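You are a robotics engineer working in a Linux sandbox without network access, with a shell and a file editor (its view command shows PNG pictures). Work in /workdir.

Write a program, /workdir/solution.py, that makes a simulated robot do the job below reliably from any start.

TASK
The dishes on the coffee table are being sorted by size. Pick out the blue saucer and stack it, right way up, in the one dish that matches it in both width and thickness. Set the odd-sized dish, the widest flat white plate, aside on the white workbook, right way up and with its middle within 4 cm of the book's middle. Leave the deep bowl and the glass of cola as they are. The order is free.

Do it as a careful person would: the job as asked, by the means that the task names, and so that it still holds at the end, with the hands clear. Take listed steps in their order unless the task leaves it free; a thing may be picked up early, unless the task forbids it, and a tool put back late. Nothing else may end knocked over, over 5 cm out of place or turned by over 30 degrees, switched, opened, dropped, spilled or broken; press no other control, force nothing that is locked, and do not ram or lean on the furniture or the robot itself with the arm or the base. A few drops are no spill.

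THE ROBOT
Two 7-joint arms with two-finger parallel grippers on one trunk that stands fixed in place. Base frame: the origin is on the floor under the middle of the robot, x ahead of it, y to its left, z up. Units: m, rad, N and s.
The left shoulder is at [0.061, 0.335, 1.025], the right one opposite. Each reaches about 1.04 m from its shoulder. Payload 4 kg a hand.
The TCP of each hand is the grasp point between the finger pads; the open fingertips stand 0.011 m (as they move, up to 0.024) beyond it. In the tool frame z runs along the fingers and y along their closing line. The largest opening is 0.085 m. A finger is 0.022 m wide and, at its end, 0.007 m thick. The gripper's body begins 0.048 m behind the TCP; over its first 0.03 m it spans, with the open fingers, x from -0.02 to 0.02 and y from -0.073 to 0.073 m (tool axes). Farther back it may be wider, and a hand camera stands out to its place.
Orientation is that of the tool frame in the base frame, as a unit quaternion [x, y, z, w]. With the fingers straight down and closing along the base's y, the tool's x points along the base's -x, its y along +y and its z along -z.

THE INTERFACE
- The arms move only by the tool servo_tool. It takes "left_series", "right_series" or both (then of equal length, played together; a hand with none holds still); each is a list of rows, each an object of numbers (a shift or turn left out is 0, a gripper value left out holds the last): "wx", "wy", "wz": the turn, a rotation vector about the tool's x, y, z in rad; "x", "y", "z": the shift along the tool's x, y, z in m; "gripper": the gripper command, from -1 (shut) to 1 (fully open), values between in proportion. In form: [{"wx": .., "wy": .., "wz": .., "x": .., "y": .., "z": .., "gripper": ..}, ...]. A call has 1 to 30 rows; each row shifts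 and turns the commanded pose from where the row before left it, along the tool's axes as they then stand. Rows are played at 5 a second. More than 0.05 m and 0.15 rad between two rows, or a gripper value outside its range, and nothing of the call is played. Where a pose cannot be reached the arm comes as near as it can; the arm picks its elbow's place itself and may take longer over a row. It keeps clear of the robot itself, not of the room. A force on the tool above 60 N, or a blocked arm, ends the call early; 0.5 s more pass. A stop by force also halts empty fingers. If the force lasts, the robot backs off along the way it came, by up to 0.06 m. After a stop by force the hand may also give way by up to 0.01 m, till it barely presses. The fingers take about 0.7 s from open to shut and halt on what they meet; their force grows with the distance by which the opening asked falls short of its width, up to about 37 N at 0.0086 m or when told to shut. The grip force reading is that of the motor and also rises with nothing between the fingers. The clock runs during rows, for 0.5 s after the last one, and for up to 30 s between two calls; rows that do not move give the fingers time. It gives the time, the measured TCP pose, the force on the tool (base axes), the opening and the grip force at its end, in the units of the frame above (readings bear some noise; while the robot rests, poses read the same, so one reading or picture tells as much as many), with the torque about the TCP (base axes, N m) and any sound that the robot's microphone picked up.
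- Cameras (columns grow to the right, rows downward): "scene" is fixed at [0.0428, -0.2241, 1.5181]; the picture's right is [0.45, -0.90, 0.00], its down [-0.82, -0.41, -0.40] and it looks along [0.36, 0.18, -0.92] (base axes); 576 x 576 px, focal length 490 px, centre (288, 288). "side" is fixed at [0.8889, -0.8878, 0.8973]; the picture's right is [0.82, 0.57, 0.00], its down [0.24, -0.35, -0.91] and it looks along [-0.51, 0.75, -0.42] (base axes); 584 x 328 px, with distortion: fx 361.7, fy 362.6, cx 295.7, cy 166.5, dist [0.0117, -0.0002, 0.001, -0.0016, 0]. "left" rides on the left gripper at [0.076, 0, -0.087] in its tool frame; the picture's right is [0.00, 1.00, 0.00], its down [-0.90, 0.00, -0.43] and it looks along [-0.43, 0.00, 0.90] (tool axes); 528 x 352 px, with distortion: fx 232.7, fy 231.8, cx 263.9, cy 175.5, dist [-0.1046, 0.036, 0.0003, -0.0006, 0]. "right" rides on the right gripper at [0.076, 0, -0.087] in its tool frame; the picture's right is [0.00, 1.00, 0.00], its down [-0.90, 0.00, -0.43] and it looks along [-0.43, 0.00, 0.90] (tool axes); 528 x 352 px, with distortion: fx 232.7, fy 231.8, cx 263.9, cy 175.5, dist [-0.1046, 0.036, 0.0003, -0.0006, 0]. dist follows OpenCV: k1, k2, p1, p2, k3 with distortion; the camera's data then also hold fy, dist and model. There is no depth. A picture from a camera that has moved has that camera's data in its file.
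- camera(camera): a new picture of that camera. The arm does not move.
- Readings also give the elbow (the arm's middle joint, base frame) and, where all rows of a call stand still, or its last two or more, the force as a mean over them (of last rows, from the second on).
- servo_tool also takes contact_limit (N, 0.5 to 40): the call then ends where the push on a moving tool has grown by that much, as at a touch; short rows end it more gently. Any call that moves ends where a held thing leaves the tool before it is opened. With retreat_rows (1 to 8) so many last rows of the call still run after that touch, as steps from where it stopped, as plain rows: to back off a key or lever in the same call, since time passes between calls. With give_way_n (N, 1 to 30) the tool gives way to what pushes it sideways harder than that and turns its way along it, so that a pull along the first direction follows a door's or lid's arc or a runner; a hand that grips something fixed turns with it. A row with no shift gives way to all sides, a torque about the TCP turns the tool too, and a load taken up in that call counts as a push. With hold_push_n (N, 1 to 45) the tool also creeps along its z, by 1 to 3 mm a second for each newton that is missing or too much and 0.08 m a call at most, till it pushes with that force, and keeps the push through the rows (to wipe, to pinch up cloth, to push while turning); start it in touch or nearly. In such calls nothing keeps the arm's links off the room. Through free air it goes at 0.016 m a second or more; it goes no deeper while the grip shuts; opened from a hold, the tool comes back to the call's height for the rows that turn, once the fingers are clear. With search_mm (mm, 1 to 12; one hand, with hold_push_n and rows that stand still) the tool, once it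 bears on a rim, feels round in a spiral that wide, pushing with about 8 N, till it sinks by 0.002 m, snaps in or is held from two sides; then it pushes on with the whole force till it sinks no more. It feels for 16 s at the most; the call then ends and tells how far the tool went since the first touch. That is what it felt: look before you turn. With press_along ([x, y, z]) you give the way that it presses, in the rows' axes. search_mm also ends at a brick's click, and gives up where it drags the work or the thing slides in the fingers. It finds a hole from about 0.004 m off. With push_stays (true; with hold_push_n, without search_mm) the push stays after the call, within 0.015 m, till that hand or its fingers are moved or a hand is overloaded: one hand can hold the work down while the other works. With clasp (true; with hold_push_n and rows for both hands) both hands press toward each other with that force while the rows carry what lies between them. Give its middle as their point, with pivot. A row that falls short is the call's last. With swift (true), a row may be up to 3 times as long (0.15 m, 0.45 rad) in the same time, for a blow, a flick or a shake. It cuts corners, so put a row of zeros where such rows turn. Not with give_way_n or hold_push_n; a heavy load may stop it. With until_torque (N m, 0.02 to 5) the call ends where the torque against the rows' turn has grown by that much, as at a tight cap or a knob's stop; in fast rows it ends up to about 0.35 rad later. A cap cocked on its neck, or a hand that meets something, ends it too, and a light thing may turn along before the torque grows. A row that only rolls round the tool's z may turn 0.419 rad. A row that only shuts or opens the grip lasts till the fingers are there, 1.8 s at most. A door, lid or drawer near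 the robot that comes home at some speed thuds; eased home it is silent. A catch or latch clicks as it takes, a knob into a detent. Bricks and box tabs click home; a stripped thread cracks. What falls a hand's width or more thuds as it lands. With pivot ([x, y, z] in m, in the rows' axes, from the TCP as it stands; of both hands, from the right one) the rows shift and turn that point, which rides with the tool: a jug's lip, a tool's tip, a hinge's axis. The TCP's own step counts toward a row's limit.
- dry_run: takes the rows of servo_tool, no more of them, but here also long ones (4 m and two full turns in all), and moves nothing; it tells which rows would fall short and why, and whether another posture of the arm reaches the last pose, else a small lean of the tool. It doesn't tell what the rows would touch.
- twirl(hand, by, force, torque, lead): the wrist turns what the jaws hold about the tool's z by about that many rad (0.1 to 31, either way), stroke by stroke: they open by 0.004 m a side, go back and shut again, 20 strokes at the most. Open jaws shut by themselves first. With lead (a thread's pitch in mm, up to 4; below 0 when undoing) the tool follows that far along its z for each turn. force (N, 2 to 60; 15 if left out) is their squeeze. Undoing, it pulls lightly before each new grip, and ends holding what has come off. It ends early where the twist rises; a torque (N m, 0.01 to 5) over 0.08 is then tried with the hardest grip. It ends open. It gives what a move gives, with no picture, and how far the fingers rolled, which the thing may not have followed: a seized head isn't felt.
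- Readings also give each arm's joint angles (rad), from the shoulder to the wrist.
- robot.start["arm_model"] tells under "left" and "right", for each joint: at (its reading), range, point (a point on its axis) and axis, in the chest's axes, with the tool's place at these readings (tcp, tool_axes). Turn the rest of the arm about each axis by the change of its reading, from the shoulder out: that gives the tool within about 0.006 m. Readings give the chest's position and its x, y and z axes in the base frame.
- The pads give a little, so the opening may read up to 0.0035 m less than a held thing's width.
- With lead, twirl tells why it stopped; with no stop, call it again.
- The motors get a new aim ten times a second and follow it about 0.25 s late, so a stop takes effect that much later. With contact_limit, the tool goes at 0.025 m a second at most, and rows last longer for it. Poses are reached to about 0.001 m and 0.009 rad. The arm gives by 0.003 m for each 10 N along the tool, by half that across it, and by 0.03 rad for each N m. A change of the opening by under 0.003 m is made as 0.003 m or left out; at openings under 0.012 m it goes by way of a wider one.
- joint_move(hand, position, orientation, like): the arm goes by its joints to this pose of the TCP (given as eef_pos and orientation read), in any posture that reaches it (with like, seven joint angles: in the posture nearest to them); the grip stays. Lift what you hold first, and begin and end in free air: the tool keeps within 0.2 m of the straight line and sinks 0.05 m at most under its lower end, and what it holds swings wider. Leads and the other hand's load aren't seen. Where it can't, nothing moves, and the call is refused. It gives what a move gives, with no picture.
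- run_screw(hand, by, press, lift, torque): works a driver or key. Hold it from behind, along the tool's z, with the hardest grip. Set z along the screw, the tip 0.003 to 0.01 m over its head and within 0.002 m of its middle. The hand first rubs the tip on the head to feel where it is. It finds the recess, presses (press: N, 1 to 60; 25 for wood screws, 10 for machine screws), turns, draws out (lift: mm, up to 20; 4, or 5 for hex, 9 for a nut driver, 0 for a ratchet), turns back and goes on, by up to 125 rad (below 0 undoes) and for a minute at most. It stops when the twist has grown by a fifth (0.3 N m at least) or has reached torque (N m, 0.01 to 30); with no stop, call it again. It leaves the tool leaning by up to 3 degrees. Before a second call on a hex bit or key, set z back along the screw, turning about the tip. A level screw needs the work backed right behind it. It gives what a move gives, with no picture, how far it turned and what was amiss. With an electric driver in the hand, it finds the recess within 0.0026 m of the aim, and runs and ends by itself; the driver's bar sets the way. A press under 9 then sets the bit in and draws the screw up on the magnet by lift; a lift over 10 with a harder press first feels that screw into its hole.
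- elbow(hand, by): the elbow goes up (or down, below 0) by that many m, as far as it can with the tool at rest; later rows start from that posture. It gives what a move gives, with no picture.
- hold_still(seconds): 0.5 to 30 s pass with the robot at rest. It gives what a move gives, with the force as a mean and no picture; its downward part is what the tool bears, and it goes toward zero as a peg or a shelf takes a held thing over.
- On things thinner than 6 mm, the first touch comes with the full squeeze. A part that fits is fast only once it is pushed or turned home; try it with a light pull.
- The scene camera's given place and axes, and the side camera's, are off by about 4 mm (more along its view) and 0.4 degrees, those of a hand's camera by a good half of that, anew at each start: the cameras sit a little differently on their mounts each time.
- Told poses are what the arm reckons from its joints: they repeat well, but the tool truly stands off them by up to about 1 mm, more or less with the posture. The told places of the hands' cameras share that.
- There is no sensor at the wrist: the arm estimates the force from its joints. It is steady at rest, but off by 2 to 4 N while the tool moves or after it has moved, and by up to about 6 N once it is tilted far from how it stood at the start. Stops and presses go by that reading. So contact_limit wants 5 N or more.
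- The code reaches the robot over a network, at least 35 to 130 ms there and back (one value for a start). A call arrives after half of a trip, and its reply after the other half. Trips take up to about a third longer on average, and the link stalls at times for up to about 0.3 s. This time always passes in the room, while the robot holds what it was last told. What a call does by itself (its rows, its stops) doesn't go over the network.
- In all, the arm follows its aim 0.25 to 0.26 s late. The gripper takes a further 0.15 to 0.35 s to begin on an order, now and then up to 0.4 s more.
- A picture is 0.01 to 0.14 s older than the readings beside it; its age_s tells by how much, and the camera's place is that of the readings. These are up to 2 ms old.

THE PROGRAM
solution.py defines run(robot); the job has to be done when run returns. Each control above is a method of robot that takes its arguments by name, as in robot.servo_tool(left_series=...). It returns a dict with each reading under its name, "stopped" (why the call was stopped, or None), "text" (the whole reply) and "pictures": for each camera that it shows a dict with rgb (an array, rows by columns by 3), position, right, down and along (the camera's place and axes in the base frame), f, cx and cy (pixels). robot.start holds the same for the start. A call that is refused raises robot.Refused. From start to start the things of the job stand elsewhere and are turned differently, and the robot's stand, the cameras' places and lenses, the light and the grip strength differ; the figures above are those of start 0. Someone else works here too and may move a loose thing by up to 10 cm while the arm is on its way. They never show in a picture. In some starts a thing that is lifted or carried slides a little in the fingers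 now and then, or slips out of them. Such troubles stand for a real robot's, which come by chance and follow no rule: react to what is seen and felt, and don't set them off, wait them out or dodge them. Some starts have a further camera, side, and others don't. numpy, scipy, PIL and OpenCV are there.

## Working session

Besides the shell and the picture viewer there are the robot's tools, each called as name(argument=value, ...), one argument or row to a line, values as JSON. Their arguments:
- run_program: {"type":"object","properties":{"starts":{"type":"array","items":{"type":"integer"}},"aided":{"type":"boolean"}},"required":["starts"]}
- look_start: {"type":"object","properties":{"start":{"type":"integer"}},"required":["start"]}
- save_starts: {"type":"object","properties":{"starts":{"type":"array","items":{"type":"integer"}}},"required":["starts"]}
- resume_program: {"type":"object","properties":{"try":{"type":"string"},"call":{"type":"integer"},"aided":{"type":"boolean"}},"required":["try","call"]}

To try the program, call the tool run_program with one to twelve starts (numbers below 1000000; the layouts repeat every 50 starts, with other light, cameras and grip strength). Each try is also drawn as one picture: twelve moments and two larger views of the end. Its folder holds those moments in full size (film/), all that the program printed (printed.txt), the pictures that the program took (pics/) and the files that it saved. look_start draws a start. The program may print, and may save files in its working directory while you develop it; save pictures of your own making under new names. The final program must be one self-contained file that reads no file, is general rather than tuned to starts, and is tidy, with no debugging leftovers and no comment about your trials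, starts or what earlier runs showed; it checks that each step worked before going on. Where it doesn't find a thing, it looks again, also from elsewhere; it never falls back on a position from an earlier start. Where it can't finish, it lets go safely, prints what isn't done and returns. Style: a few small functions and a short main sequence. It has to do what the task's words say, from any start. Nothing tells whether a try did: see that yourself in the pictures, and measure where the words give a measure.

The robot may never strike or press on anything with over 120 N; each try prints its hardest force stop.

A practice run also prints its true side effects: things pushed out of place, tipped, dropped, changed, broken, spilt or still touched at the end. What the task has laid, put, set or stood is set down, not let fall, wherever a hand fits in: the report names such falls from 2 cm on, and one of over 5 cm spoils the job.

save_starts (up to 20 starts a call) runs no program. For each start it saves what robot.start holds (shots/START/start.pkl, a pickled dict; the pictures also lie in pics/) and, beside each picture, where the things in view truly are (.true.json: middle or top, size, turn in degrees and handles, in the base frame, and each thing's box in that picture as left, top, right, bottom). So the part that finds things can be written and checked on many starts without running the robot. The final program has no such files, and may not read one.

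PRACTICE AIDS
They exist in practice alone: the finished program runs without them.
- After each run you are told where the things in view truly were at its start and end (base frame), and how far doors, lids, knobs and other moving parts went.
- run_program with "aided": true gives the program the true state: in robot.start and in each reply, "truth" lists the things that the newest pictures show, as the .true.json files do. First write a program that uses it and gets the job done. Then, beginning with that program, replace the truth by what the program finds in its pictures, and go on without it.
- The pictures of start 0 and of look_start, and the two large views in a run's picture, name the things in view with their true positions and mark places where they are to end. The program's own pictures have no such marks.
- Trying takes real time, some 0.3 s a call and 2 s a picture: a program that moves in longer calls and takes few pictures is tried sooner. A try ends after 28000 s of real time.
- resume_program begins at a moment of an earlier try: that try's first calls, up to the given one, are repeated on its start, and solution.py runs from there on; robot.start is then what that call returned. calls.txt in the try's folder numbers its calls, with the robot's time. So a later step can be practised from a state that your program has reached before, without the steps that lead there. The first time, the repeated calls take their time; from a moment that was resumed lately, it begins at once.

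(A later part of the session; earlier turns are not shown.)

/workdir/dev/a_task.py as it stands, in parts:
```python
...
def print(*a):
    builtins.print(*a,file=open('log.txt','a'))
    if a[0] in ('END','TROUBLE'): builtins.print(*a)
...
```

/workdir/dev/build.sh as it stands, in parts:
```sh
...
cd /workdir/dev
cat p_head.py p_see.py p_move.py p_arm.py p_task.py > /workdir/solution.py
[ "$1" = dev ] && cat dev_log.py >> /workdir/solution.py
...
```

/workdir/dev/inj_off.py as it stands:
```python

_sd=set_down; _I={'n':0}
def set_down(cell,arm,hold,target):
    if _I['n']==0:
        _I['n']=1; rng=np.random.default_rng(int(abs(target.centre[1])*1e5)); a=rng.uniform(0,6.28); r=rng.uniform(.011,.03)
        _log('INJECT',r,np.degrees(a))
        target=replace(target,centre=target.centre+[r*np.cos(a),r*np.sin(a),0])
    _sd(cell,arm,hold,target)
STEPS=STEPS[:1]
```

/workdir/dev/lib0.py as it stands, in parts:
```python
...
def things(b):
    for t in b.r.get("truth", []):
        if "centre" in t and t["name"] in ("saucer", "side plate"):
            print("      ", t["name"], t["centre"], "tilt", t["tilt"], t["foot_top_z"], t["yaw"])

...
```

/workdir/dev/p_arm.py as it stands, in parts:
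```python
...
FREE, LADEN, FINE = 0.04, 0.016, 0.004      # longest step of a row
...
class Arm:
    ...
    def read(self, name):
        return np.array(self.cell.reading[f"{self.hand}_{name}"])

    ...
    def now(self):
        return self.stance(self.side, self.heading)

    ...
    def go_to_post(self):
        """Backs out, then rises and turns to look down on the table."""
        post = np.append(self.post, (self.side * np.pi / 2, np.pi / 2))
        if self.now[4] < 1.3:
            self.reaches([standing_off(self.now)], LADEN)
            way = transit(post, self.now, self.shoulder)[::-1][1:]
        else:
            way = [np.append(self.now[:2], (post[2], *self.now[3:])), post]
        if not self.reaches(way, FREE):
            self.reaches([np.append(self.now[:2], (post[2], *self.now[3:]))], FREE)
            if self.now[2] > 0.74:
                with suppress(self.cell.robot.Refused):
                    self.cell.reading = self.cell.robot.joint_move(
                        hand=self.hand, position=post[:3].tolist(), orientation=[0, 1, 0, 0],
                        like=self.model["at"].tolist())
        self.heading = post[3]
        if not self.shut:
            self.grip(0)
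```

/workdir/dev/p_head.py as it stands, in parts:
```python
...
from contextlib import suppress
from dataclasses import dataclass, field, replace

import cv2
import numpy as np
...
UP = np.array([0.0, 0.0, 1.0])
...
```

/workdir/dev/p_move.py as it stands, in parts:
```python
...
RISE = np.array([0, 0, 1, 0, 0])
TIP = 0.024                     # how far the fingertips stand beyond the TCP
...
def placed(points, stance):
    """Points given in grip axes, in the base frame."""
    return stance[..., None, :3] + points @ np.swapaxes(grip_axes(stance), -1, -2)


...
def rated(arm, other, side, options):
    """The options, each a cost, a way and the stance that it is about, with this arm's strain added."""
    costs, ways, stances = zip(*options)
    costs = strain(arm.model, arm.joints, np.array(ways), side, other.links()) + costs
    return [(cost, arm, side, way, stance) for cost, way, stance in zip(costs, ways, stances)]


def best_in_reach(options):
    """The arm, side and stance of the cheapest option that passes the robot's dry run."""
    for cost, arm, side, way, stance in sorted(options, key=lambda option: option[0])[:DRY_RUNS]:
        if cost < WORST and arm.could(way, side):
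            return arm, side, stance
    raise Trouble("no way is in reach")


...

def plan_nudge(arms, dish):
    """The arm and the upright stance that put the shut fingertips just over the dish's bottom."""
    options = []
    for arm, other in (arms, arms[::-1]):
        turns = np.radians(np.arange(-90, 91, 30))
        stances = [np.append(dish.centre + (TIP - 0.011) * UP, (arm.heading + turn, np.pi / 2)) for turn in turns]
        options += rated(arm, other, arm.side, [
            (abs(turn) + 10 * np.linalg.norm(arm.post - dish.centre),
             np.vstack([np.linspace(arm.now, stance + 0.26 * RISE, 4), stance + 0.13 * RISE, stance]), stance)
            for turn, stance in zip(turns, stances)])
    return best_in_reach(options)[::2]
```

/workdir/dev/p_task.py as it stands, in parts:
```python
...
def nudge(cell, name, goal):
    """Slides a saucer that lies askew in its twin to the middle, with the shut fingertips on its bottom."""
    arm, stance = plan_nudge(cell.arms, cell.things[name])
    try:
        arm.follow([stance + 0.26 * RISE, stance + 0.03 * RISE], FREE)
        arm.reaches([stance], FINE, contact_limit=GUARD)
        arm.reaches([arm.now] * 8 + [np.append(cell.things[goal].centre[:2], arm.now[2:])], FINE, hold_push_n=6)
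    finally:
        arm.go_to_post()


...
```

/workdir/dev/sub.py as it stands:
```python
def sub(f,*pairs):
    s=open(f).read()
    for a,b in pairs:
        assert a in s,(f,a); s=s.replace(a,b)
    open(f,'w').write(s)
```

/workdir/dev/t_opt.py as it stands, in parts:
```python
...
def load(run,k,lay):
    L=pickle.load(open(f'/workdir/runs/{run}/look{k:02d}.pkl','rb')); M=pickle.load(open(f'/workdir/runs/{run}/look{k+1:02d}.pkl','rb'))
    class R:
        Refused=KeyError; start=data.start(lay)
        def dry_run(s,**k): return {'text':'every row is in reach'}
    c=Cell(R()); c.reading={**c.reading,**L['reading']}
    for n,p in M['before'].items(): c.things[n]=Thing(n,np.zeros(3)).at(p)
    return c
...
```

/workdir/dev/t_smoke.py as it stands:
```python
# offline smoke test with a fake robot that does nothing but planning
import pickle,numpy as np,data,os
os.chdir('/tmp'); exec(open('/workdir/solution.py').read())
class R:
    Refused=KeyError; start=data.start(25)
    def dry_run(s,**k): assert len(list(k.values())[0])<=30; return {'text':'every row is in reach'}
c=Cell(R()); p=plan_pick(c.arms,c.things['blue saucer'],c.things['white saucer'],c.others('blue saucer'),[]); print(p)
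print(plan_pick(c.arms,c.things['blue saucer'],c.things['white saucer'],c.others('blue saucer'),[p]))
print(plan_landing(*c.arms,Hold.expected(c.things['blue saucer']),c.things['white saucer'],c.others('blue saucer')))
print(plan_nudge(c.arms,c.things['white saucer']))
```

run_program(
  starts=[69,19,7,75,16,21],
  aided=true,
)

```text
start 69: the program ran to its end; ended at 100 s after 61 calls; force stops 0; side effects: none; picture: runs/030_start69/film.png
truly, at the start (base frame, m): saucer middle [0.338, -0.03, 0.466], turned -90.0 degrees; saucer top [0.298, 0.359, 0.456], turned 1.0 degrees; side plate middle [0.338, -0.03, 0.46], turned -90.0 degrees; workbook middle [0.388, -0.372, 0.457], turned 25.0 degrees; cereal bowl middle [0.558, 0.13, 0.484], turned -90.0 degrees; glass middle [0.599, 0.371, 0.515], turned -90.0 degrees; saucer middle [0.298, 0.359, 0.46], turned 1.0 degrees; coffee table middle [0.426, -0.02, 0.225], turned -92.0 degrees
truly, at the end (base frame, m): saucer middle [0.296, 0.355, 0.466], turned -99.0 degrees; saucer top [0.298, 0.359, 0.456], turned 1.0 degrees; side plate middle [0.338, -0.03, 0.46], turned -90.0 degrees; workbook middle [0.388, -0.372, 0.457], turned 25.0 degrees; glass middle [0.599, 0.371, 0.515], turned -90.0 degrees; saucer middle [0.298, 0.359, 0.46], turned 1.0 degrees; cereal bowl middle [0.558, 0.13, 0.484], turned -90.0 degrees

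start 19: the program ran to its end; ended at 96 s after 126 calls; force stops 0; side effects: none; picture: runs/030_start19/film.png
truly, at the start (base frame, m): saucer middle [0.338, -0.03, 0.466], turned -90.0 degrees; saucer top [0.298, 0.359, 0.456], turned 1.0 degrees; side plate middle [0.338, -0.03, 0.46], turned -90.0 degrees; workbook middle [0.388, -0.372, 0.457], turned 25.0 degrees; glass middle [0.599, 0.371, 0.515], turned -90.0 degrees; cereal bowl middle [0.558, 0.13, 0.484], turned -90.0 degrees; saucer middle [0.298, 0.359, 0.46], turned 1.0 degrees; coffee table middle [0.426, -0.02, 0.225], turned -92.0 degrees
truly, at the end (base frame, m): saucer middle [0.282, 0.352, 0.469], turned -90.0 degrees; saucer top [0.298, 0.359, 0.456], turned 1.0 degrees; side plate middle [0.336, -0.03, 0.46], turned -88.0 degrees; workbook middle [0.388, -0.372, 0.457], turned 25.0 degrees; glass middle [0.599, 0.371, 0.515], turned -90.0 degrees; saucer middle [0.298, 0.359, 0.46], turned 1.0 degrees; cereal bowl middle [0.558, 0.13, 0.484], turned -90.0 degrees
Trouble: no way is in reach.
Trouble: no way is in reach.
Trouble: no way is in reach.
Trouble: no way is in reach.
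Trouble: no way is in reach.
Not done: the blue saucer is not seen to lie in the middle of the white saucer.

start 7: the program ran to its end; ended at 87 s after 57 calls; force stops 0; side effects: none; picture: runs/030_start7/film.png
truly, at the start (base frame, m): saucer middle [0.49, -0.03, 0.466], turned -90.0 degrees; saucer top [0.49, 0.307, 0.456], turned 158.0 degrees; side plate middle [0.49, -0.03, 0.46], turned -90.0 degrees; workbook middle [0.633, -0.36, 0.457], turned -5.0 degrees; saucer middle [0.49, 0.307, 0.46], turned 158.0 degrees; coffee table middle [0.578, -0.02, 0.225], turned -92.0 degrees; cereal bowl middle [0.71, 0.13, 0.484], turned -90.0 degrees; glass middle [0.751, 0.371, 0.515], turned -90.0 degrees
truly, at the end (base frame, m): saucer middle [0.492, 0.305, 0.466], turned -96.0 degrees; saucer top [0.49, 0.307, 0.456], turned 158.0 degrees; side plate middle [0.49, -0.03, 0.46], turned -90.0 degrees; workbook middle [0.633, -0.36, 0.457], turned -5.0 degrees; saucer middle [0.49, 0.307, 0.46], turned 158.0 degrees; glass middle [0.751, 0.371, 0.515], turned -90.0 degrees

start 75: the program ran to its end; ended at 90 s after 53 calls; force stops 0; side effects: none; picture: runs/030_start75/film.png
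truly, at the start (base frame, m): saucer middle [0.372, -0.03, 0.466], turned -90.0 degrees; saucer top [0.395, 0.184, 0.456], turned -161.0 degrees; side plate middle [0.372, -0.03, 0.46], turned -90.0 degrees; workbook middle [0.461, -0.385, 0.457], turned 176.0 degrees; cereal bowl middle [0.592, 0.13, 0.484], turned -90.0 degrees; saucer middle [0.395, 0.184, 0.46], turned -161.0 degrees; coffee table middle [0.46, -0.02, 0.225], turned -92.0 degrees; glass middle [0.633, 0.371, 0.515], turned -90.0 degrees
truly, at the end (base frame, m): saucer middle [0.396, 0.187, 0.466], turned -76.0 degrees; saucer top [0.395, 0.184, 0.456], turned -161.0 degrees; side plate middle [0.372, -0.03, 0.46], turned -90.0 degrees; workbook middle [0.461, -0.385, 0.457], turned 176.0 degrees; glass middle [0.633, 0.371, 0.515], turned -90.0 degrees; saucer middle [0.395, 0.184, 0.46], turned -161.0 degrees; cereal bowl middle [0.592, 0.13, 0.484], turned -90.0 degrees

start 16: the program ran to its end; ended at 88 s after 59 calls; force stops 0; side effects: none; picture: runs/030_start16/film.png
truly, at the start (base frame, m): saucer middle [0.45, 0.038, 0.466], turned -90.0 degrees; saucer top [0.46, 0.403, 0.456], turned 25.0 degrees; side plate middle [0.45, 0.038, 0.46], turned -90.0 degrees; workbook middle [0.514, -0.295, 0.457], turned 58.0 degrees; saucer middle [0.46, 0.403, 0.46], turned 25.0 degrees; cereal bowl middle [0.67, 0.198, 0.484], turned -90.0 degrees; glass middle [0.711, 0.439, 0.515], turned -90.0 degrees; coffee table middle [0.538, 0.048, 0.225], turned -92.0 degrees
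truly, at the end (base frame, m): saucer middle [0.461, 0.403, 0.466], turned -92.0 degrees; saucer top [0.46, 0.403, 0.456], turned 25.0 degrees; side plate middle [0.45, 0.038, 0.46], turned -90.0 degrees; workbook middle [0.514, -0.295, 0.457], turned 58.0 degrees; saucer middle [0.46, 0.403, 0.46], turned 25.0 degrees; glass middle [0.711, 0.439, 0.515], turned -90.0 degrees

start 21: the program ran to its end; ended at 77 s after 52 calls; force stops 0; side effects: none; picture: runs/030_start21/film.png
truly, at the start (base frame, m): saucer middle [0.389, -0.03, 0.466], turned -90.0 degrees; saucer top [0.425, 0.373, 0.456], turned -171.0 degrees; side plate middle [0.389, -0.03, 0.46], turned -90.0 degrees; workbook middle [0.548, -0.323, 0.457], turned 75.0 degrees; saucer middle [0.425, 0.373, 0.46], turned -171.0 degrees; cereal bowl middle [0.609, 0.13, 0.484], turned -90.0 degrees; glass middle [0.65, 0.371, 0.515], turned -90.0 degrees; coffee table middle [0.477, -0.02, 0.225], turned -92.0 degrees
truly, at the end (base frame, m): saucer middle [0.423, 0.373, 0.466], turned -93.0 degrees; saucer top [0.425, 0.373, 0.456], turned -171.0 degrees; side plate middle [0.389, -0.03, 0.46], turned -90.0 degrees; workbook middle [0.548, -0.323, 0.457], turned 75.0 degrees; saucer middle [0.425, 0.373, 0.46], turned -171.0 degrees; glass middle [0.65, 0.371, 0.515], turned -90.0 degrees
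```

```bash
cd /workdir/dev; grep -v "^      \(bowl\|plate\|workbook\)" ../runs/030_start19/log.txt | sed -n '/INJECT/,$p' | head -40 | cut -c1-170; echo; grep -v "^      \(bowl\|plate\|workbook\)" ../runs/030_start69/log.txt | sed -n '/INJECT/,$p' | head -50 | cut -c1-170
cat > t_nud.py <<'E'
exec(open('/workdir/dev/t_opt.py').read().split("if __name__")[0])
N=14;FULL=True
c=load('030_start19',4,19); print({n:t.centre.round(3) for n,t in c.things.items()})
plan_nudge(c.arms,c.things['blue saucer'])
E
python t_nud.py
```

```text
INJECT 0.020460500823490296 202.4093415047845
    63.6 right 15 rows  {'contact_limit': 12} at [0.282  0.2829 0.4972] h 90 p 31 gap 0.0032 f [-1. -1. -2.]   [saucer [0.281 0.355 0.473] tilt 9]
    64.8 right 1 rows G  at [0.2819 0.2829 0.4976] h 90 p 31 gap 0.0136 f [-1.  0.  2.]   [saucer [0.281 0.354 0.47 ] tilt 8]
    68.0 right 13 rows   at [0.282  0.2443 0.4971] h 90 p 31 gap 0.0141 f [ 0.  2. -2.]   [saucer [0.282 0.352 0.469] tilt 5] [saucer [0.298 0.359 0.46 ] tilt 0]
    69.4 right 4 rows   at [0.2824 0.2237 0.5422] h 90 p 31 gap 0.0141 f [-1. -0. -2.]  
    74.3 right 20 rows   at [ 0.4279 -0.1745  0.7962] h 90 p 90 gap 0.0141 f [0. 2. 0.]  
    76.2 right 6 rows   at [ 0.4208 -0.3495  0.851 ] h 90 p 90 gap 0.0141 f [ 2.  0. -0.]  
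    77.4 right 1 rows G  at [ 0.4209 -0.3487  0.8508] h 90 p 90 gap 0.0 f [ 1.  0. -0.]  
LOOK 4 t=77 held=None
      blue saucer  0.91 [0.2814 0.3482 0.4687] tilt 5  err [-0.6 -3.8 -0.3] true tilt 5
      white saucer 0.38 [0.2989 0.3546 0.46  ] tilt 0  err [ 0.9 -4.4 -0. ] true tilt 0
DRY left 1 6 [ 90. 120. 120.] False
DRY left 1 6 [ 90. 150. 150.] False
DRY left 1 6 [90.  0.  0.] False
DRY left 1 6 [ 90. 180. 180.] False
DRY left 1 6 [90. 90. 90.] False
DRY right 1 6 [90. 90. 90.] False
DRY right 1 6 [90. 60. 60.] False
DRY right 1 6 [90. 30. 30.] False
DRY right 1 6 [90.  0.  0.] False
DRY right 1 6 [ 90. 120. 120.] False
DRY right 1 6 [ 90. 150. 150.] False
LOOK 5 t=77 held=None
      blue saucer  0.94 [0.282  0.3473 0.4687] tilt 5  err [-0.  -4.7 -0.3] true tilt 5
      white saucer 0.39 [0.2991 0.3545 0.46  ] tilt 0  err [ 1.1 -4.5 -0. ] true tilt 0
DRY left 1 6 [ 90. 120. 120.] False
DRY left 1 6 [ 90. 150. 150.] False
DRY left 1 6 [90.  0.  0.] False
DRY left 1 6 [ 90. 180. 180.] False
DRY left 1 6 [90. 90. 90.] False
DRY right 1 6 [90. 60. 60.] False
DRY right 1 6 [90. 90. 90.] False
DRY right 1 6 [90. 30. 30.] False
DRY right 1 6 [90.  0.  0.] False
DRY right 1 6 [ 90. 120. 120.] False
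DRY left 1 6 [90. 30. 30.] False
DRY right 1 6 [ 90. 150. 150.] False
LOOK 6 t=77 held=None
      blue saucer  0.94 [0.2821 0.3475 0.4687] tilt 5  err [ 0.1 -4.5 -0.3] true tilt 5
      white saucer 0.42 [0.2993 0.3546 0.46  ] tilt 0  err [ 1.3 -4.4 -0. ] true tilt 0

INJECT 0.029274532050947898 129.56788095139785
    64.5 right 16 rows  {'contact_limit': 12} at [0.2793 0.3115 0.4967] h 90 p 31 gap 0.0031 f [ 1. -2.  0.]   [saucer [0.28  0.385 0.474] tilt 9] [saucer [0.297 0.361 0.
    65.7 right 1 rows G  at [0.2792 0.3112 0.4965] h 90 p 31 gap 0.0139 f [-0. -2.  0.]   [saucer [0.281 0.383 0.476] tilt 5]
    68.9 right 13 rows   at [0.2797 0.2743 0.4976] h 90 p 31 gap 0.0139 f [-0.  0. -0.]   [saucer [0.288 0.357 0.468] tilt 4] [saucer [0.298 0.359 0.46 ] tilt 0]
    70.4 right 4 rows   at [0.2799 0.2534 0.5428] h 90 p 31 gap 0.0139 f [-1. -1.  1.]   [saucer [0.291 0.344 0.469] tilt 5]
    75.2 right 20 rows   at [ 0.4241 -0.1701  0.7959] h 90 p 90 gap 0.0139 f [-1.  1.  1.]  
    77.0 right 6 rows   at [ 0.4214 -0.35    0.8508] h 90 p 90 gap 0.0139 f [ 0.  0. -0.]  
    78.2 right 1 rows G  at [ 0.4215 -0.3496  0.8506] h 90 p 90 gap 0.0 f [-0.  0. -1.]  
LOOK 4 t=78 held=None
      blue saucer  1.56 [0.2912 0.3418 0.4685] tilt 5  err [ 0.2 -2.2 -0.5] true tilt 5
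      white saucer 0.38 [0.2983 0.3575 0.46  ] tilt 0  err [ 0.3 -1.5  0. ] true tilt 0
DRY left 1 6 [ 90. 180. 180.] True
    88.8 left 18 rows   at [0.2909 0.3423 0.5219] h 180 p 90 gap 0.0 f [-0.  0. -1.]  
    91.0 left 8 rows  {'contact_limit': 12} at [0.2915 0.3427 0.4914] h 180 p 90 gap 0.0 f [-1.  0.  3.]  
    94.3 left 13 rows  {'hold_push_n': 6} at [0.299  0.3579 0.4864] h 180 p 90 gap 0.0 f [-2.  2.  2.]   [saucer [0.296 0.355 0.466] tilt 0]
    98.9 left 20 rows   at [0.3999 0.3163 0.85  ] h 105 p 90 gap 0.0 f [-1.  0.  3.]  
    99.9 left 2 rows   at [0.42   0.3101 0.8499] h 90 p 90 gap 0.0 f [-2.  0.  2.]  
LOOK 5 t=100 held=None
      blue saucer  1.47 [0.2961 0.3523 0.4686] tilt 5  err [ 0.1 -2.7  2.6] true tilt 0
      white saucer 0.04 [0.2983 0.3575 0.46  ] tilt 0  err [ 0.3 -1.5  0. ] true tilt 0
{'blue saucer': array([0.282, 0.349, 0.479]), 'plate': array([ 0.336, -0.035,  0.47 ]), 'bowl': array([0.559, 0.125, 0.518]), 'white saucer': array([0.299, 0.355, 0.47 ]), 'workbook': array([ 0.388, -0.378,  0.464])}
 35.7 left   1  120> 120 beam 0.073@5 trunk 0.113@5 other 0.398@4 q4 0.00@3
 36.2 left   1  150> 150 beam 0.098@5 trunk 0.138@5 other 0.476@5 q4 0.00@3
 36.7 left   1    0>   0 beam 0.133@5 trunk 0.173@5 other 0.579@0 q4 0.00@2
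 36.7 left   1  180> 180 beam 0.133@5 trunk 0.173@5 other 0.539@5 q4 0.00@3
 38.3 left   1   90>  90 beam 0.071@5 trunk 0.104@4 other 0.341@5 q4 0.00@3
 52.1 right  1   90>  90 beam 0.052@5 trunk 0.054@5 other -0.007@3 q4 0.00@5
 52.6 right  1   60>  60 beam 0.069@5 trunk 0.071@5 other -0.006@3 q4 0.00@5
 53.0 right  1   30>  30 beam 0.090@5 trunk 0.107@5 other -0.006@3 q4 0.00@5
 53.5 right  1    0>   0 beam 0.097@5 trunk 0.121@5 other -0.006@3 q4 0.00@5
 53.9 right  1  120> 120 beam 0.045@5 trunk 0.059@5 other -0.007@3 q4 0.00@5
 55.5 right  1  150> 150 beam 0.055@5 trunk 0.082@5 other -0.007@3 q4 0.00@5
 59.7 left   1   60>  60 beam 0.026@5 trunk 0.000@4 other 0.511@4 q3 0.00@3
 60.2 left   1   30>  30 beam 0.000@5 trunk 0.000@5 other 0.579@0 q1 0.00@3
 65.2 right  1  180> 180 beam 0.051@5 trunk 0.086@5 other -0.006@3 q4 0.00@3
0 [0.42 0.31 0.85] [90. 90.] [0.652 0.604 0.56  0.523 0.495 0.444 0.397 0.354 0.317 0.356] 0.24 [-0.46  0.53 -0.71  2.06  0.5   0.73  2.58] [0.24 0.43 1.39] [0.42 0.31 1.16]
1 [0.374 0.323 0.817] [100.  90.] [0.656 0.596 0.539 0.487 0.443 0.39  0.342 0.298 0.261 0.305] 0.195 [-0.43  0.51 -0.59  2.24  0.55  0.54  2.38] [0.24 0.42 1.39] [0.37 0.32 1.13]
2 [0.328 0.336 0.785] [110.  90.] [0.655 0.586 0.518 0.453 0.392 0.338 0.287 0.242 0.205 0.256] 0.152 [-0.32  0.51 -0.39  2.41  0.66  0.31  2.14] [0.25 0.4  1.39] [0.33 0.34 1.09]
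3 [0.282 0.349 0.752] [120.  90.] [0.648 0.572 0.497 0.424 0.352 0.299 0.25  0.209 0.179 0.218] 0.136 [-0.05  0.58  0.05  2.53  0.81 -0.04  1.9 ] [0.29 0.35 1.38] [0.3  0.35 1.06]
4 [0.282 0.349 0.622] [120.  90.] [0.532 0.47  0.408 0.346 0.286 0.24  0.203 0.18  0.177 0.152] 0.141 [ 0.47  1.28  0.7   2.53  0.89 -0.9   1.71] [0.36 0.12 1.24] [0.3  0.3  0.99]
5 [0.282 0.349 0.492] [120.  90.] [0.373 0.315 0.257 0.2   0.146 0.134 0.134 0.146 0.179 0.073] 0.113 [ 0.48  1.66  0.53  2.31  0.67 -0.96  1.67] [0.43 0.14 0.99] [0.28 0.35 0.8 ]
```

```bash
cd /workdir/dev; python - <<'E'
from sub import sub
s=open('p_move.py').read()
i=s.index('def plan_nudge')
s=s[:i]+'''def plan_nudge(arms, dish):
    """The arm and the steep stance that put the shut fingertips just over the dish's bottom."""
    options = []
    for arm, other in (arms, arms[::-1]):
        choices = []
        for turn, slant in product(np.radians(np.arange(-90, 91, 30)), np.radians([-15, 0, 15])):
            stance = np.append(dish.centre - 0.011 * UP, (arm.heading + turn, np.pi / 2 + slant))
            stance[:3] = placed(np.array([[0, 0, -TIP]]), stance)[0]
            way = np.vstack([np.linspace(arm.now, stance + 0.26 * RISE, 4), stance + 0.13 * RISE, stance])
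            choices.append((abs(turn) + 10 * abs(slant) + 10 * np.linalg.norm(arm.post - dish.centre), way, stance))
        options += rated(arm, other, arm.side, choices)
    return best_in_reach(options)[::2]
'''
open('p_move.py','w').write(s)
sub('p_head.py',('from dataclasses import dataclass, field, replace\n','from dataclasses import dataclass, field, replace\nfrom itertools import product\n'))
sub('p_arm.py',('if self.now[4] < 1.3:','if self.now[4] < 1.2:'))
sub('p_task.py',
('''    arm, stance = plan_nudge(cell.arms, cell.things[name])
''','''    arm, stance = plan_nudge(cell.arms, cell.things[name])
    shift = np.append((cell.things[goal].centre - cell.things[name].centre)[:2], (0, 0, 0))
'''),
('[np.append(cell.things[goal].centre[:2], arm.now[2:])], FINE','[arm.now + shift], FINE'))
E
./build.sh dev inj_off.py; python t_smoke.py | tail -1; python t_nud.py | head -8
```

```text
  958  5736 47402 /workdir/solution.py
(<__main__.Arm object at 0x7f1f19dfb620>, array([0.39393586, 0.18380512, 0.48299311, 1.57079633, 1.57079633]))
{'blue saucer': array([0.282, 0.349, 0.479]), 'plate': array([ 0.336, -0.035,  0.47 ]), 'bowl': array([0.559, 0.125, 0.518]), 'white saucer': array([0.299, 0.355, 0.47 ]), 'workbook': array([ 0.388, -0.378,  0.464])}
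 12.1 left   1  180> 180 beam 0.155@4 trunk 0.195@3 other 0.531@2 q4 0.22@3
 12.7 left   1  150> 150 beam 0.148@5 trunk 0.185@3 other 0.487@5 q4 0.18@3
 18.8 left   1   30>  30 beam 0.146@5 trunk 0.180@3 other 0.579@0 q7 0.00@2
 19.3 left   1    0>   0 beam 0.154@4 trunk 0.194@4 other 0.579@0 q7 0.00@2
 32.4 left   1   60>  60 beam 0.106@5 trunk 0.146@3 other 0.579@0 q7 0.00@3
 33.7 left   1  120> 120 beam 0.103@5 trunk 0.139@3 other 0.329@5 q4 0.10@3
 35.7 left   1  120> 120 beam 0.073@5 trunk 0.113@5 other 0.398@4 q4 0.00@3
```

run_program(
  starts=[19,69,119],
  aided=true,
)

```text
start 19: the program ran to its end; ended at 140 s after 85 calls; force stops 0; side effects: none; picture: runs/031_start19/film.png
truly, at the start (base frame, m): saucer middle [0.338, -0.03, 0.466], turned -90.0 degrees; saucer top [0.298, 0.359, 0.456], turned 1.0 degrees; side plate middle [0.338, -0.03, 0.46], turned -90.0 degrees; workbook middle [0.388, -0.372, 0.457], turned 25.0 degrees; glass middle [0.599, 0.371, 0.515], turned -90.0 degrees; cereal bowl middle [0.558, 0.13, 0.484], turned -90.0 degrees; saucer middle [0.298, 0.359, 0.46], turned 1.0 degrees; coffee table middle [0.426, -0.02, 0.225], turned -92.0 degrees
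truly, at the end (base frame, m): saucer middle [0.297, 0.355, 0.466], turned 83.0 degrees; saucer top [0.298, 0.359, 0.456], turned 1.0 degrees; side plate middle [0.336, -0.045, 0.46], turned -88.0 degrees; workbook middle [0.388, -0.372, 0.457], turned 25.0 degrees; glass middle [0.599, 0.371, 0.515], turned -90.0 degrees; saucer middle [0.298, 0.359, 0.46], turned 1.0 degrees; cereal bowl middle [0.558, 0.13, 0.484], turned -90.0 degrees
Trouble: the blue saucer hangs badly.

start 69: the program ran to its end; ended at 96 s after 61 calls; force stops 0; side effects: none; picture: runs/031_start69/film.png
truly, at the start (base frame, m): saucer middle [0.338, -0.03, 0.466], turned -90.0 degrees; saucer top [0.298, 0.359, 0.456], turned 1.0 degrees; side plate middle [0.338, -0.03, 0.46], turned -90.0 degrees; workbook middle [0.388, -0.372, 0.457], turned 25.0 degrees; cereal bowl middle [0.558, 0.13, 0.484], turned -90.0 degrees; glass middle [0.599, 0.371, 0.515], turned -90.0 degrees; saucer middle [0.298, 0.359, 0.46], turned 1.0 degrees; coffee table middle [0.426, -0.02, 0.225], turned -92.0 degrees
truly, at the end (base frame, m): saucer middle [0.296, 0.358, 0.466], turned -92.0 degrees; saucer top [0.298, 0.359, 0.456], turned 0.0 degrees; side plate middle [0.338, -0.03, 0.46], turned -90.0 degrees; workbook middle [0.388, -0.372, 0.457], turned 25.0 degrees; glass middle [0.599, 0.371, 0.515], turned -90.0 degrees; saucer middle [0.298, 0.359, 0.46], turned 0.0 degrees; cereal bowl middle [0.558, 0.13, 0.484], turned -90.0 degrees

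start 119: the program ran to its end; ended at 97 s after 60 calls; force stops 0; side effects: none; picture: runs/031_start119/film.png
truly, at the start (base frame, m): saucer middle [0.338, -0.03, 0.466], turned -90.0 degrees; saucer top [0.298, 0.359, 0.456], turned 1.0 degrees; side plate middle [0.338, -0.03, 0.46], turned -90.0 degrees; workbook middle [0.388, -0.372, 0.457], turned 25.0 degrees; cereal bowl middle [0.558, 0.13, 0.484], turned -90.0 degrees; glass middle [0.599, 0.371, 0.515], turned -90.0 degrees; coffee table middle [0.426, -0.02, 0.225], turned -92.0 degrees; saucer middle [0.298, 0.359, 0.46], turned 1.0 degrees
truly, at the end (base frame, m): saucer middle [0.295, 0.358, 0.466], turned -91.0 degrees; saucer top [0.298, 0.359, 0.456], turned 1.0 degrees; side plate middle [0.338, -0.03, 0.46], turned -90.0 degrees; workbook middle [0.388, -0.372, 0.457], turned 25.0 degrees; glass middle [0.599, 0.371, 0.515], turned -90.0 degrees; saucer middle [0.298, 0.359, 0.46], turned 1.0 degrees; cereal bowl middle [0.558, 0.13, 0.484], turned -90.0 degrees
```

```bash
cd /workdir/dev; head -62 ../runs/031_start19/log.txt | cut -c1-200; echo ....; head -36 ../runs/029_start19/log.txt | cut -c1-200
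```

```text
     3.2 left 6 rows   at [0.4197 0.3101 0.8503] h 90 p 90 gap 0.0851 f [ 0. -1.  3.]   [saucer [ 0.338 -0.03   0.466] tilt 0] [plate [ 0.338 -0.03   0.46 ] tilt 0] [workbook [ 0.388 -0.372  0.457] ti
     5.0 left 1 rows G  at [0.4198 0.3101 0.8503] h 90 p 90 gap 0.0 f [-0. -1.  4.]  
     7.2 right 7 rows   at [ 0.4206 -0.3494  0.8501] h 90 p 90 gap 0.0851 f [-0.  1.  0.]  
     9.0 right 1 rows G  at [ 0.4201 -0.3494  0.8501] h 90 p 90 gap 0.0 f [1. 2. 0.]  
LOOK 0 t=9 held=None
      blue saucer  3.00 [ 0.3366 -0.0334  0.466 ] tilt 0  err [-1.4 -3.4  0. ] true tilt 0
      plate        3.00 [ 0.3369 -0.0333  0.46  ] tilt 0  err [-1.1 -3.3  0. ] true tilt 0
      bowl         2.50 [0.5578 0.1275 0.4839] tilt 0  err [-0.2 -2.5 -0.1] true tilt 0
      white saucer 1.49 [0.2975 0.3569 0.46  ] tilt 0  err [-0.5 -2.1  0. ] true tilt 0
      workbook     1.84 [ 0.3879 -0.374   0.4571] tilt 0  err [-0.1 -2.   0.1] true tilt 0
DRY right 1 30 [90. 90. 90.] True
PLAN blue saucer ('right', 1, 90)
    15.1 right 1 rows G  at [ 0.4201 -0.3494  0.8501] h 90 p 90 gap 0.02 f [1. 2. 0.]  
    19.7 right 20 rows   at [ 0.3363 -0.1663  0.5685] h 90 p 48 gap 0.02 f [ 0.  0. -1.]  
LOOK 1 t=20 held=None
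      blue saucer  2.77 [ 0.3383 -0.0307  0.466 ] tilt 0  err [ 0.3 -0.7  0. ] true tilt 0
      plate        2.64 [ 0.3384 -0.0313  0.46  ] tilt 0  err [ 0.4 -1.3  0. ] true tilt 0
      bowl         1.93 [0.5587 0.1278 0.4842] tilt 0  err [ 0.7 -2.2  0.2] true tilt 0
      white saucer 1.76 [0.2988 0.3561 0.4603] tilt 0  err [ 0.8 -2.9  0.3] true tilt 0
      workbook     0.75 [ 0.3867 -0.3753  0.457 ] tilt 0  err [-1.3 -3.3 -0. ] true tilt 0
    25.5 right 13 rows  {'contact_limit': 12} at [ 0.3383 -0.1449  0.5233] h 90 p 48 gap 0.02 f [ 1.  0. -1.]  
    30.1 right 20 rows  {'contact_limit': 12} at [ 0.3386 -0.1044  0.4922] h 90 p 48 gap 0.0195 f [-0. -1.  4.]  
    32.1 right 7 rows  {'contact_limit': 12} at [ 0.3381 -0.0915  0.4844] h 90 p 48 gap 0.0203 f [-1. -4.  5.]   [saucer [ 0.338 -0.025  0.466] tilt 0]
    33.7 right 1 rows G  at [ 0.3387 -0.0897  0.4862] h 90 p 47 gap 0.0115 f [-1. -2.  7.]   [saucer [ 0.339 -0.02   0.467] tilt 1]
    37.2 right 14 rows   at [ 0.3383 -0.0894  0.5199] h 90 p 32 gap 0.0032 f [ 1.  0. -3.]   [saucer [ 0.338 -0.019  0.49 ] tilt 14]
LOOK 2 t=37 held=blue saucer
      blue saucer  2.09 [ 0.3383 -0.0224  0.4906] tilt 14  err [ 0.3 -3.4  0.6] true tilt 14
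      plate        1.67 [ 0.3383 -0.0327  0.46  ] tilt 0  err [ 0.3 -2.7  0. ] true tilt 0
      bowl         1.89 [0.5589 0.1269 0.484 ] tilt 0  err [ 0.9 -3.1  0. ] true tilt 0
      white saucer 1.74 [0.2991 0.3558 0.4601] tilt 0  err [ 1.1 -3.2  0.1] true tilt 0
      workbook     0.81 [ 0.3874 -0.3762  0.457 ] tilt 0  err [-0.6 -4.2 -0. ] true tilt 0
DRY right 1 18 [90. 90. 90.] True
    40.4 right 1 rows   at [ 0.3383 -0.0895  0.5312] h 90 p 31 gap 0.0032 f [ 1. -0. -4.]   [saucer [ 0.338 -0.019  0.502] tilt 13] [saucer [0.298 0.359 0.46 ] tilt 0]
    41.4 right 2 rows   at [ 0.3356 -0.0645  0.5311] h 90 p 31 gap 0.004 f [-1. -0. -1.]   [saucer [0.336 0.009 0.489] tilt 21]
    42.3 right 2 rows   at [ 0.3345 -0.043   0.5313] h 90 p 31 gap 0.0045 f [-2. -2. -0.]   [saucer [0.335 0.036 0.488] tilt 17]
LOOK 3 t=42 held=blue saucer
      blue saucer  2.07 [0.3352 0.0335 0.4881] tilt 18  err [ 0.2 -3.5  0.1] true tilt 17
      plate        0.77 [ 0.3388 -0.0338  0.46  ] tilt 0  err [ 0.8 -3.8  0. ] true tilt 0
      bowl         1.80 [0.559  0.1266 0.484 ] tilt 0  err [ 1.  -3.4 -0. ] true tilt 0
      white saucer 1.89 [0.2994 0.3556 0.46  ] tilt 0  err [ 1.4 -3.4  0. ] true tilt 0
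      workbook     0.77 [ 0.3877 -0.376   0.457 ] tilt 0  err [-0.3 -4.  -0. ] true tilt 0
INJECT 0.014098466767126904 117.2354581415719
    48.5 right 16 rows  {'contact_limit': 12} at [ 0.3273 -0.0254  0.4929] h 90 p 30 gap 0.0035 f [ 2. -2.  4.]   [saucer [0.328 0.061 0.479] tilt 6] [plate [ 0.338 -0.03   0.462] tilt 2]
    50.8 right 1 rows G  at [ 0.3269 -0.0253  0.4937] h 90 p 30 gap 0.0141 f [ 0.  0. -1.]   [saucer [0.328 0.059 0.48 ] tilt 10] [plate [ 0.338 -0.03   0.46 ] tilt 0] [saucer [0.298 0.359 0.46 ] tilt
    54.2 right 14 rows   at [ 0.3286 -0.0643  0.4918] h 90 p 32 gap 0.0136 f [0. 3. 2.]   [saucer [0.33  0.026 0.474] tilt 15] [plate [ 0.336 -0.045  0.46 ] tilt 0]
    55.8 right 4 rows   at [ 0.328  -0.0851  0.5358] h 90 p 32 gap 0.0141 f [ 0. -0. -2.]  
    60.6 right 20 rows   at [ 0.4216 -0.3495  0.8501] h 90 p 90 gap 0.0141 f [-0.  1.  0.]  
    61.8 right 1 rows G  at [ 0.4217 -0.3495  0.8491] h 90 p 90 gap 0.0 f [0. 2. 0.]  
LOOK 4 t=62 held=None
      blue saucer  2.75 [0.3304 0.022  0.4731] tilt 13  err [ 0.4 -4.  -0.9] true tilt 15
      plate        1.50 [ 0.3359 -0.0494  0.46  ] tilt 0  err [-0.1 -4.4  0. ] true tilt 0
      bowl         2.38 [0.5592 0.125  0.4839] tilt 0  err [ 1.2 -5.  -0.1] true tilt 0
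      white saucer 1.51 [0.2997 0.3548 0.46  ] tilt 0  err [ 1.7 -4.2 -0. ] true tilt 0
      workbook     1.84 [ 0.3877 -0.378   0.457 ] tilt 0  err [-0.3 -6.   0. ] true tilt 0
DRY left 1 30 [ 90. 235. 105.] True
PLAN blue saucer ('left', 1, 270)
    66.8 left 1 rows G  at [0.4198 0.3101 0.8503] h 90 p 90 gap 0.02 f [0. 1. 4.]  
    71.4 left 20 rows   at [0.4701 0.1778 0.7159] h 240 p 90 gap 0.02 f [-2.  1.  4.]  
    74.6 left 12 rows   at [0.3299 0.1516 0.5915] h 270 p 48 gap 0.02 f [-1.  1. -0.]  
LOOK 5 t=75 held=None
      blue saucer  2.39 [0.3293 0.0259 0.4694] tilt 15  err [-0.7 -0.1 -4.6] true tilt 15
      plate        1.37 [ 0.3349 -0.0466  0.46  ] tilt 0  err [-1.1 -1.6  0. ] true tilt 0
....
     3.5 left 6 rows   at [0.4201 0.3102 0.8504] h 90 p 90 gap 0.0851 f [-0. -1.  5.]   [saucer [ 0.338 -0.03   0.466] tilt 0] [plate [ 0.338 -0.03   0.46 ] tilt 0] [workbook [ 0.388 -0.372  0.457] ti
     5.3 left 1 rows G  at [0.4202 0.3103 0.85  ] h 90 p 90 gap 0.0 f [-1. -1.  4.]  
     7.3 right 7 rows   at [ 0.4198 -0.3499  0.8503] h 90 p 90 gap 0.0851 f [1. 1. 1.]  
     9.1 right 1 rows G  at [ 0.4202 -0.3497  0.8497] h 90 p 90 gap 0.0 f [2. 2. 0.]  
LOOK 0 t=9 held=None
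      blue saucer  3.00 [ 0.3367 -0.0336  0.466 ] tilt 0  err [-1.3 -3.6  0. ] true tilt 0
      plate        3.00 [ 0.337  -0.0333  0.46  ] tilt 0  err [-1.  -3.3  0. ] true tilt 0
      bowl         2.47 [0.5579 0.1276 0.4839] tilt 0  err [-0.1 -2.4 -0.1] true tilt 0
      white saucer 1.50 [0.2977 0.3568 0.46  ] tilt 0  err [-0.3 -2.2  0. ] true tilt 0
      workbook     1.84 [ 0.388  -0.374   0.4571] tilt 0  err [-0.  -2.   0.1] true tilt 0
DRY right 1 30 [90. 90. 90.] True
PLAN blue saucer ('right', 1, 90)
    16.0 right 1 rows G  at [ 0.4202 -0.3497  0.8497] h 90 p 90 gap 0.02 f [2. 2. 0.]  
    20.6 right 20 rows   at [ 0.3374 -0.1661  0.5683] h 90 p 48 gap 0.02 f [-0. -0.  0.]  
LOOK 1 t=21 held=None
      blue saucer  2.77 [ 0.3386 -0.0308  0.466 ] tilt 0  err [ 0.6 -0.8  0. ] true tilt 0
      plate        2.66 [ 0.3386 -0.0315  0.46  ] tilt 0  err [ 0.6 -1.5  0. ] true tilt 0
      bowl         1.82 [0.5589 0.1276 0.4842] tilt 0  err [ 0.9 -2.4  0.2] true tilt 0
      white saucer 1.55 [0.2993 0.356  0.4602] tilt 0  err [ 1.3 -3.   0.2] true tilt 0
      workbook     0.74 [ 0.3866 -0.3753  0.457 ] tilt 0  err [-1.4 -3.3  0. ] true tilt 0
    26.3 right 13 rows  {'contact_limit': 12} at [ 0.3384 -0.1443  0.5234] h 90 p 48 gap 0.02 f [-0. -0.  0.]  
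    30.9 right 20 rows  {'contact_limit': 12} at [ 0.3401 -0.1064  0.4929] h 90 p 49 gap 0.0195 f [-1. -4.  6.]   [saucer [ 0.337 -0.013  0.473] tilt 8] [plate [ 0.337 -0.012  0.467] tilt 8]
    33.0 right 7 rows  {'contact_limit': 12} at [ 0.3384 -0.0934  0.4885] h 90 p 48 gap 0.02 f [-1. -1.  4.] stopped in row 7 (right hand): the force on the tool changed by as much as was asked; the c
    34.6 right 1 rows G  at [ 0.3377 -0.0937  0.4895] h 90 p 48 gap 0.0029 f [-1. -0.  6.]   [saucer [ 0.337 -0.007  0.47 ] tilt 7] [plate [0.337 0.008 0.464] tilt 5]
    38.2 right 15 rows   at [ 0.338  -0.0945  0.5194] h 90 p 31 gap 0.0016 f [-1.  1. -3.]   [saucer [ 0.337 -0.009  0.475] tilt 16] [plate [0.336 0.009 0.46 ] tilt 0] [saucer [0.298 0.359 0.46 ] tilt
LOOK 2 t=38 held=blue saucer
      blue saucer  2.15 [ 0.3376 -0.0128  0.4748] tilt 16  err [ 0.6 -3.8 -0.2] true tilt 16
      plate        1.82 [0.3368 0.0056 0.46  ] tilt 0  err [ 0.8 -3.4  0. ] true tilt 0
      bowl         1.97 [0.5588 0.1267 0.4839] tilt 0  err [ 0.8 -3.3 -0.1] true tilt 0
      white saucer 1.58 [0.2991 0.3555 0.4601] tilt 0  err [ 1.1 -3.5  0.1] true tilt 0
      workbook     0.84 [ 0.3873 -0.3764  0.457 ] tilt 0  err [-0.7 -4.4 -0. ] true tilt 0
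    42.9 right 8 rows  {'contact_limit': 12} at [ 0.3383 -0.0892  0.4963] h 90 p 31 gap 0.0008 f [-0. -1. -1.]   [saucer [0.337 0.001 0.468] tilt 3]
    44.1 right 1 rows G  at [ 0.3381 -0.0889  0.4975] h 90 p 31 gap 0.0136 f [-0. -1.  0.]   [saucer [0.337 0.001 0.466] tilt 0]
    47.3 right 13 rows   at [ 0.3381 -0.1294  0.4963] h 90 p 31 gap 0.0141 f [-1. -0. -0.]  
    48.7 right 4 rows   at [ 0.3378 -0.1495  0.5409] h 90 p 31 gap 0.0141 f [ 1.  0. -2.]  
    53.5 right 20 rows   at [ 0.4184 -0.3509  0.8496] h 90 p 90 gap 0.0141 f [ 0.  1. -0.]  
```

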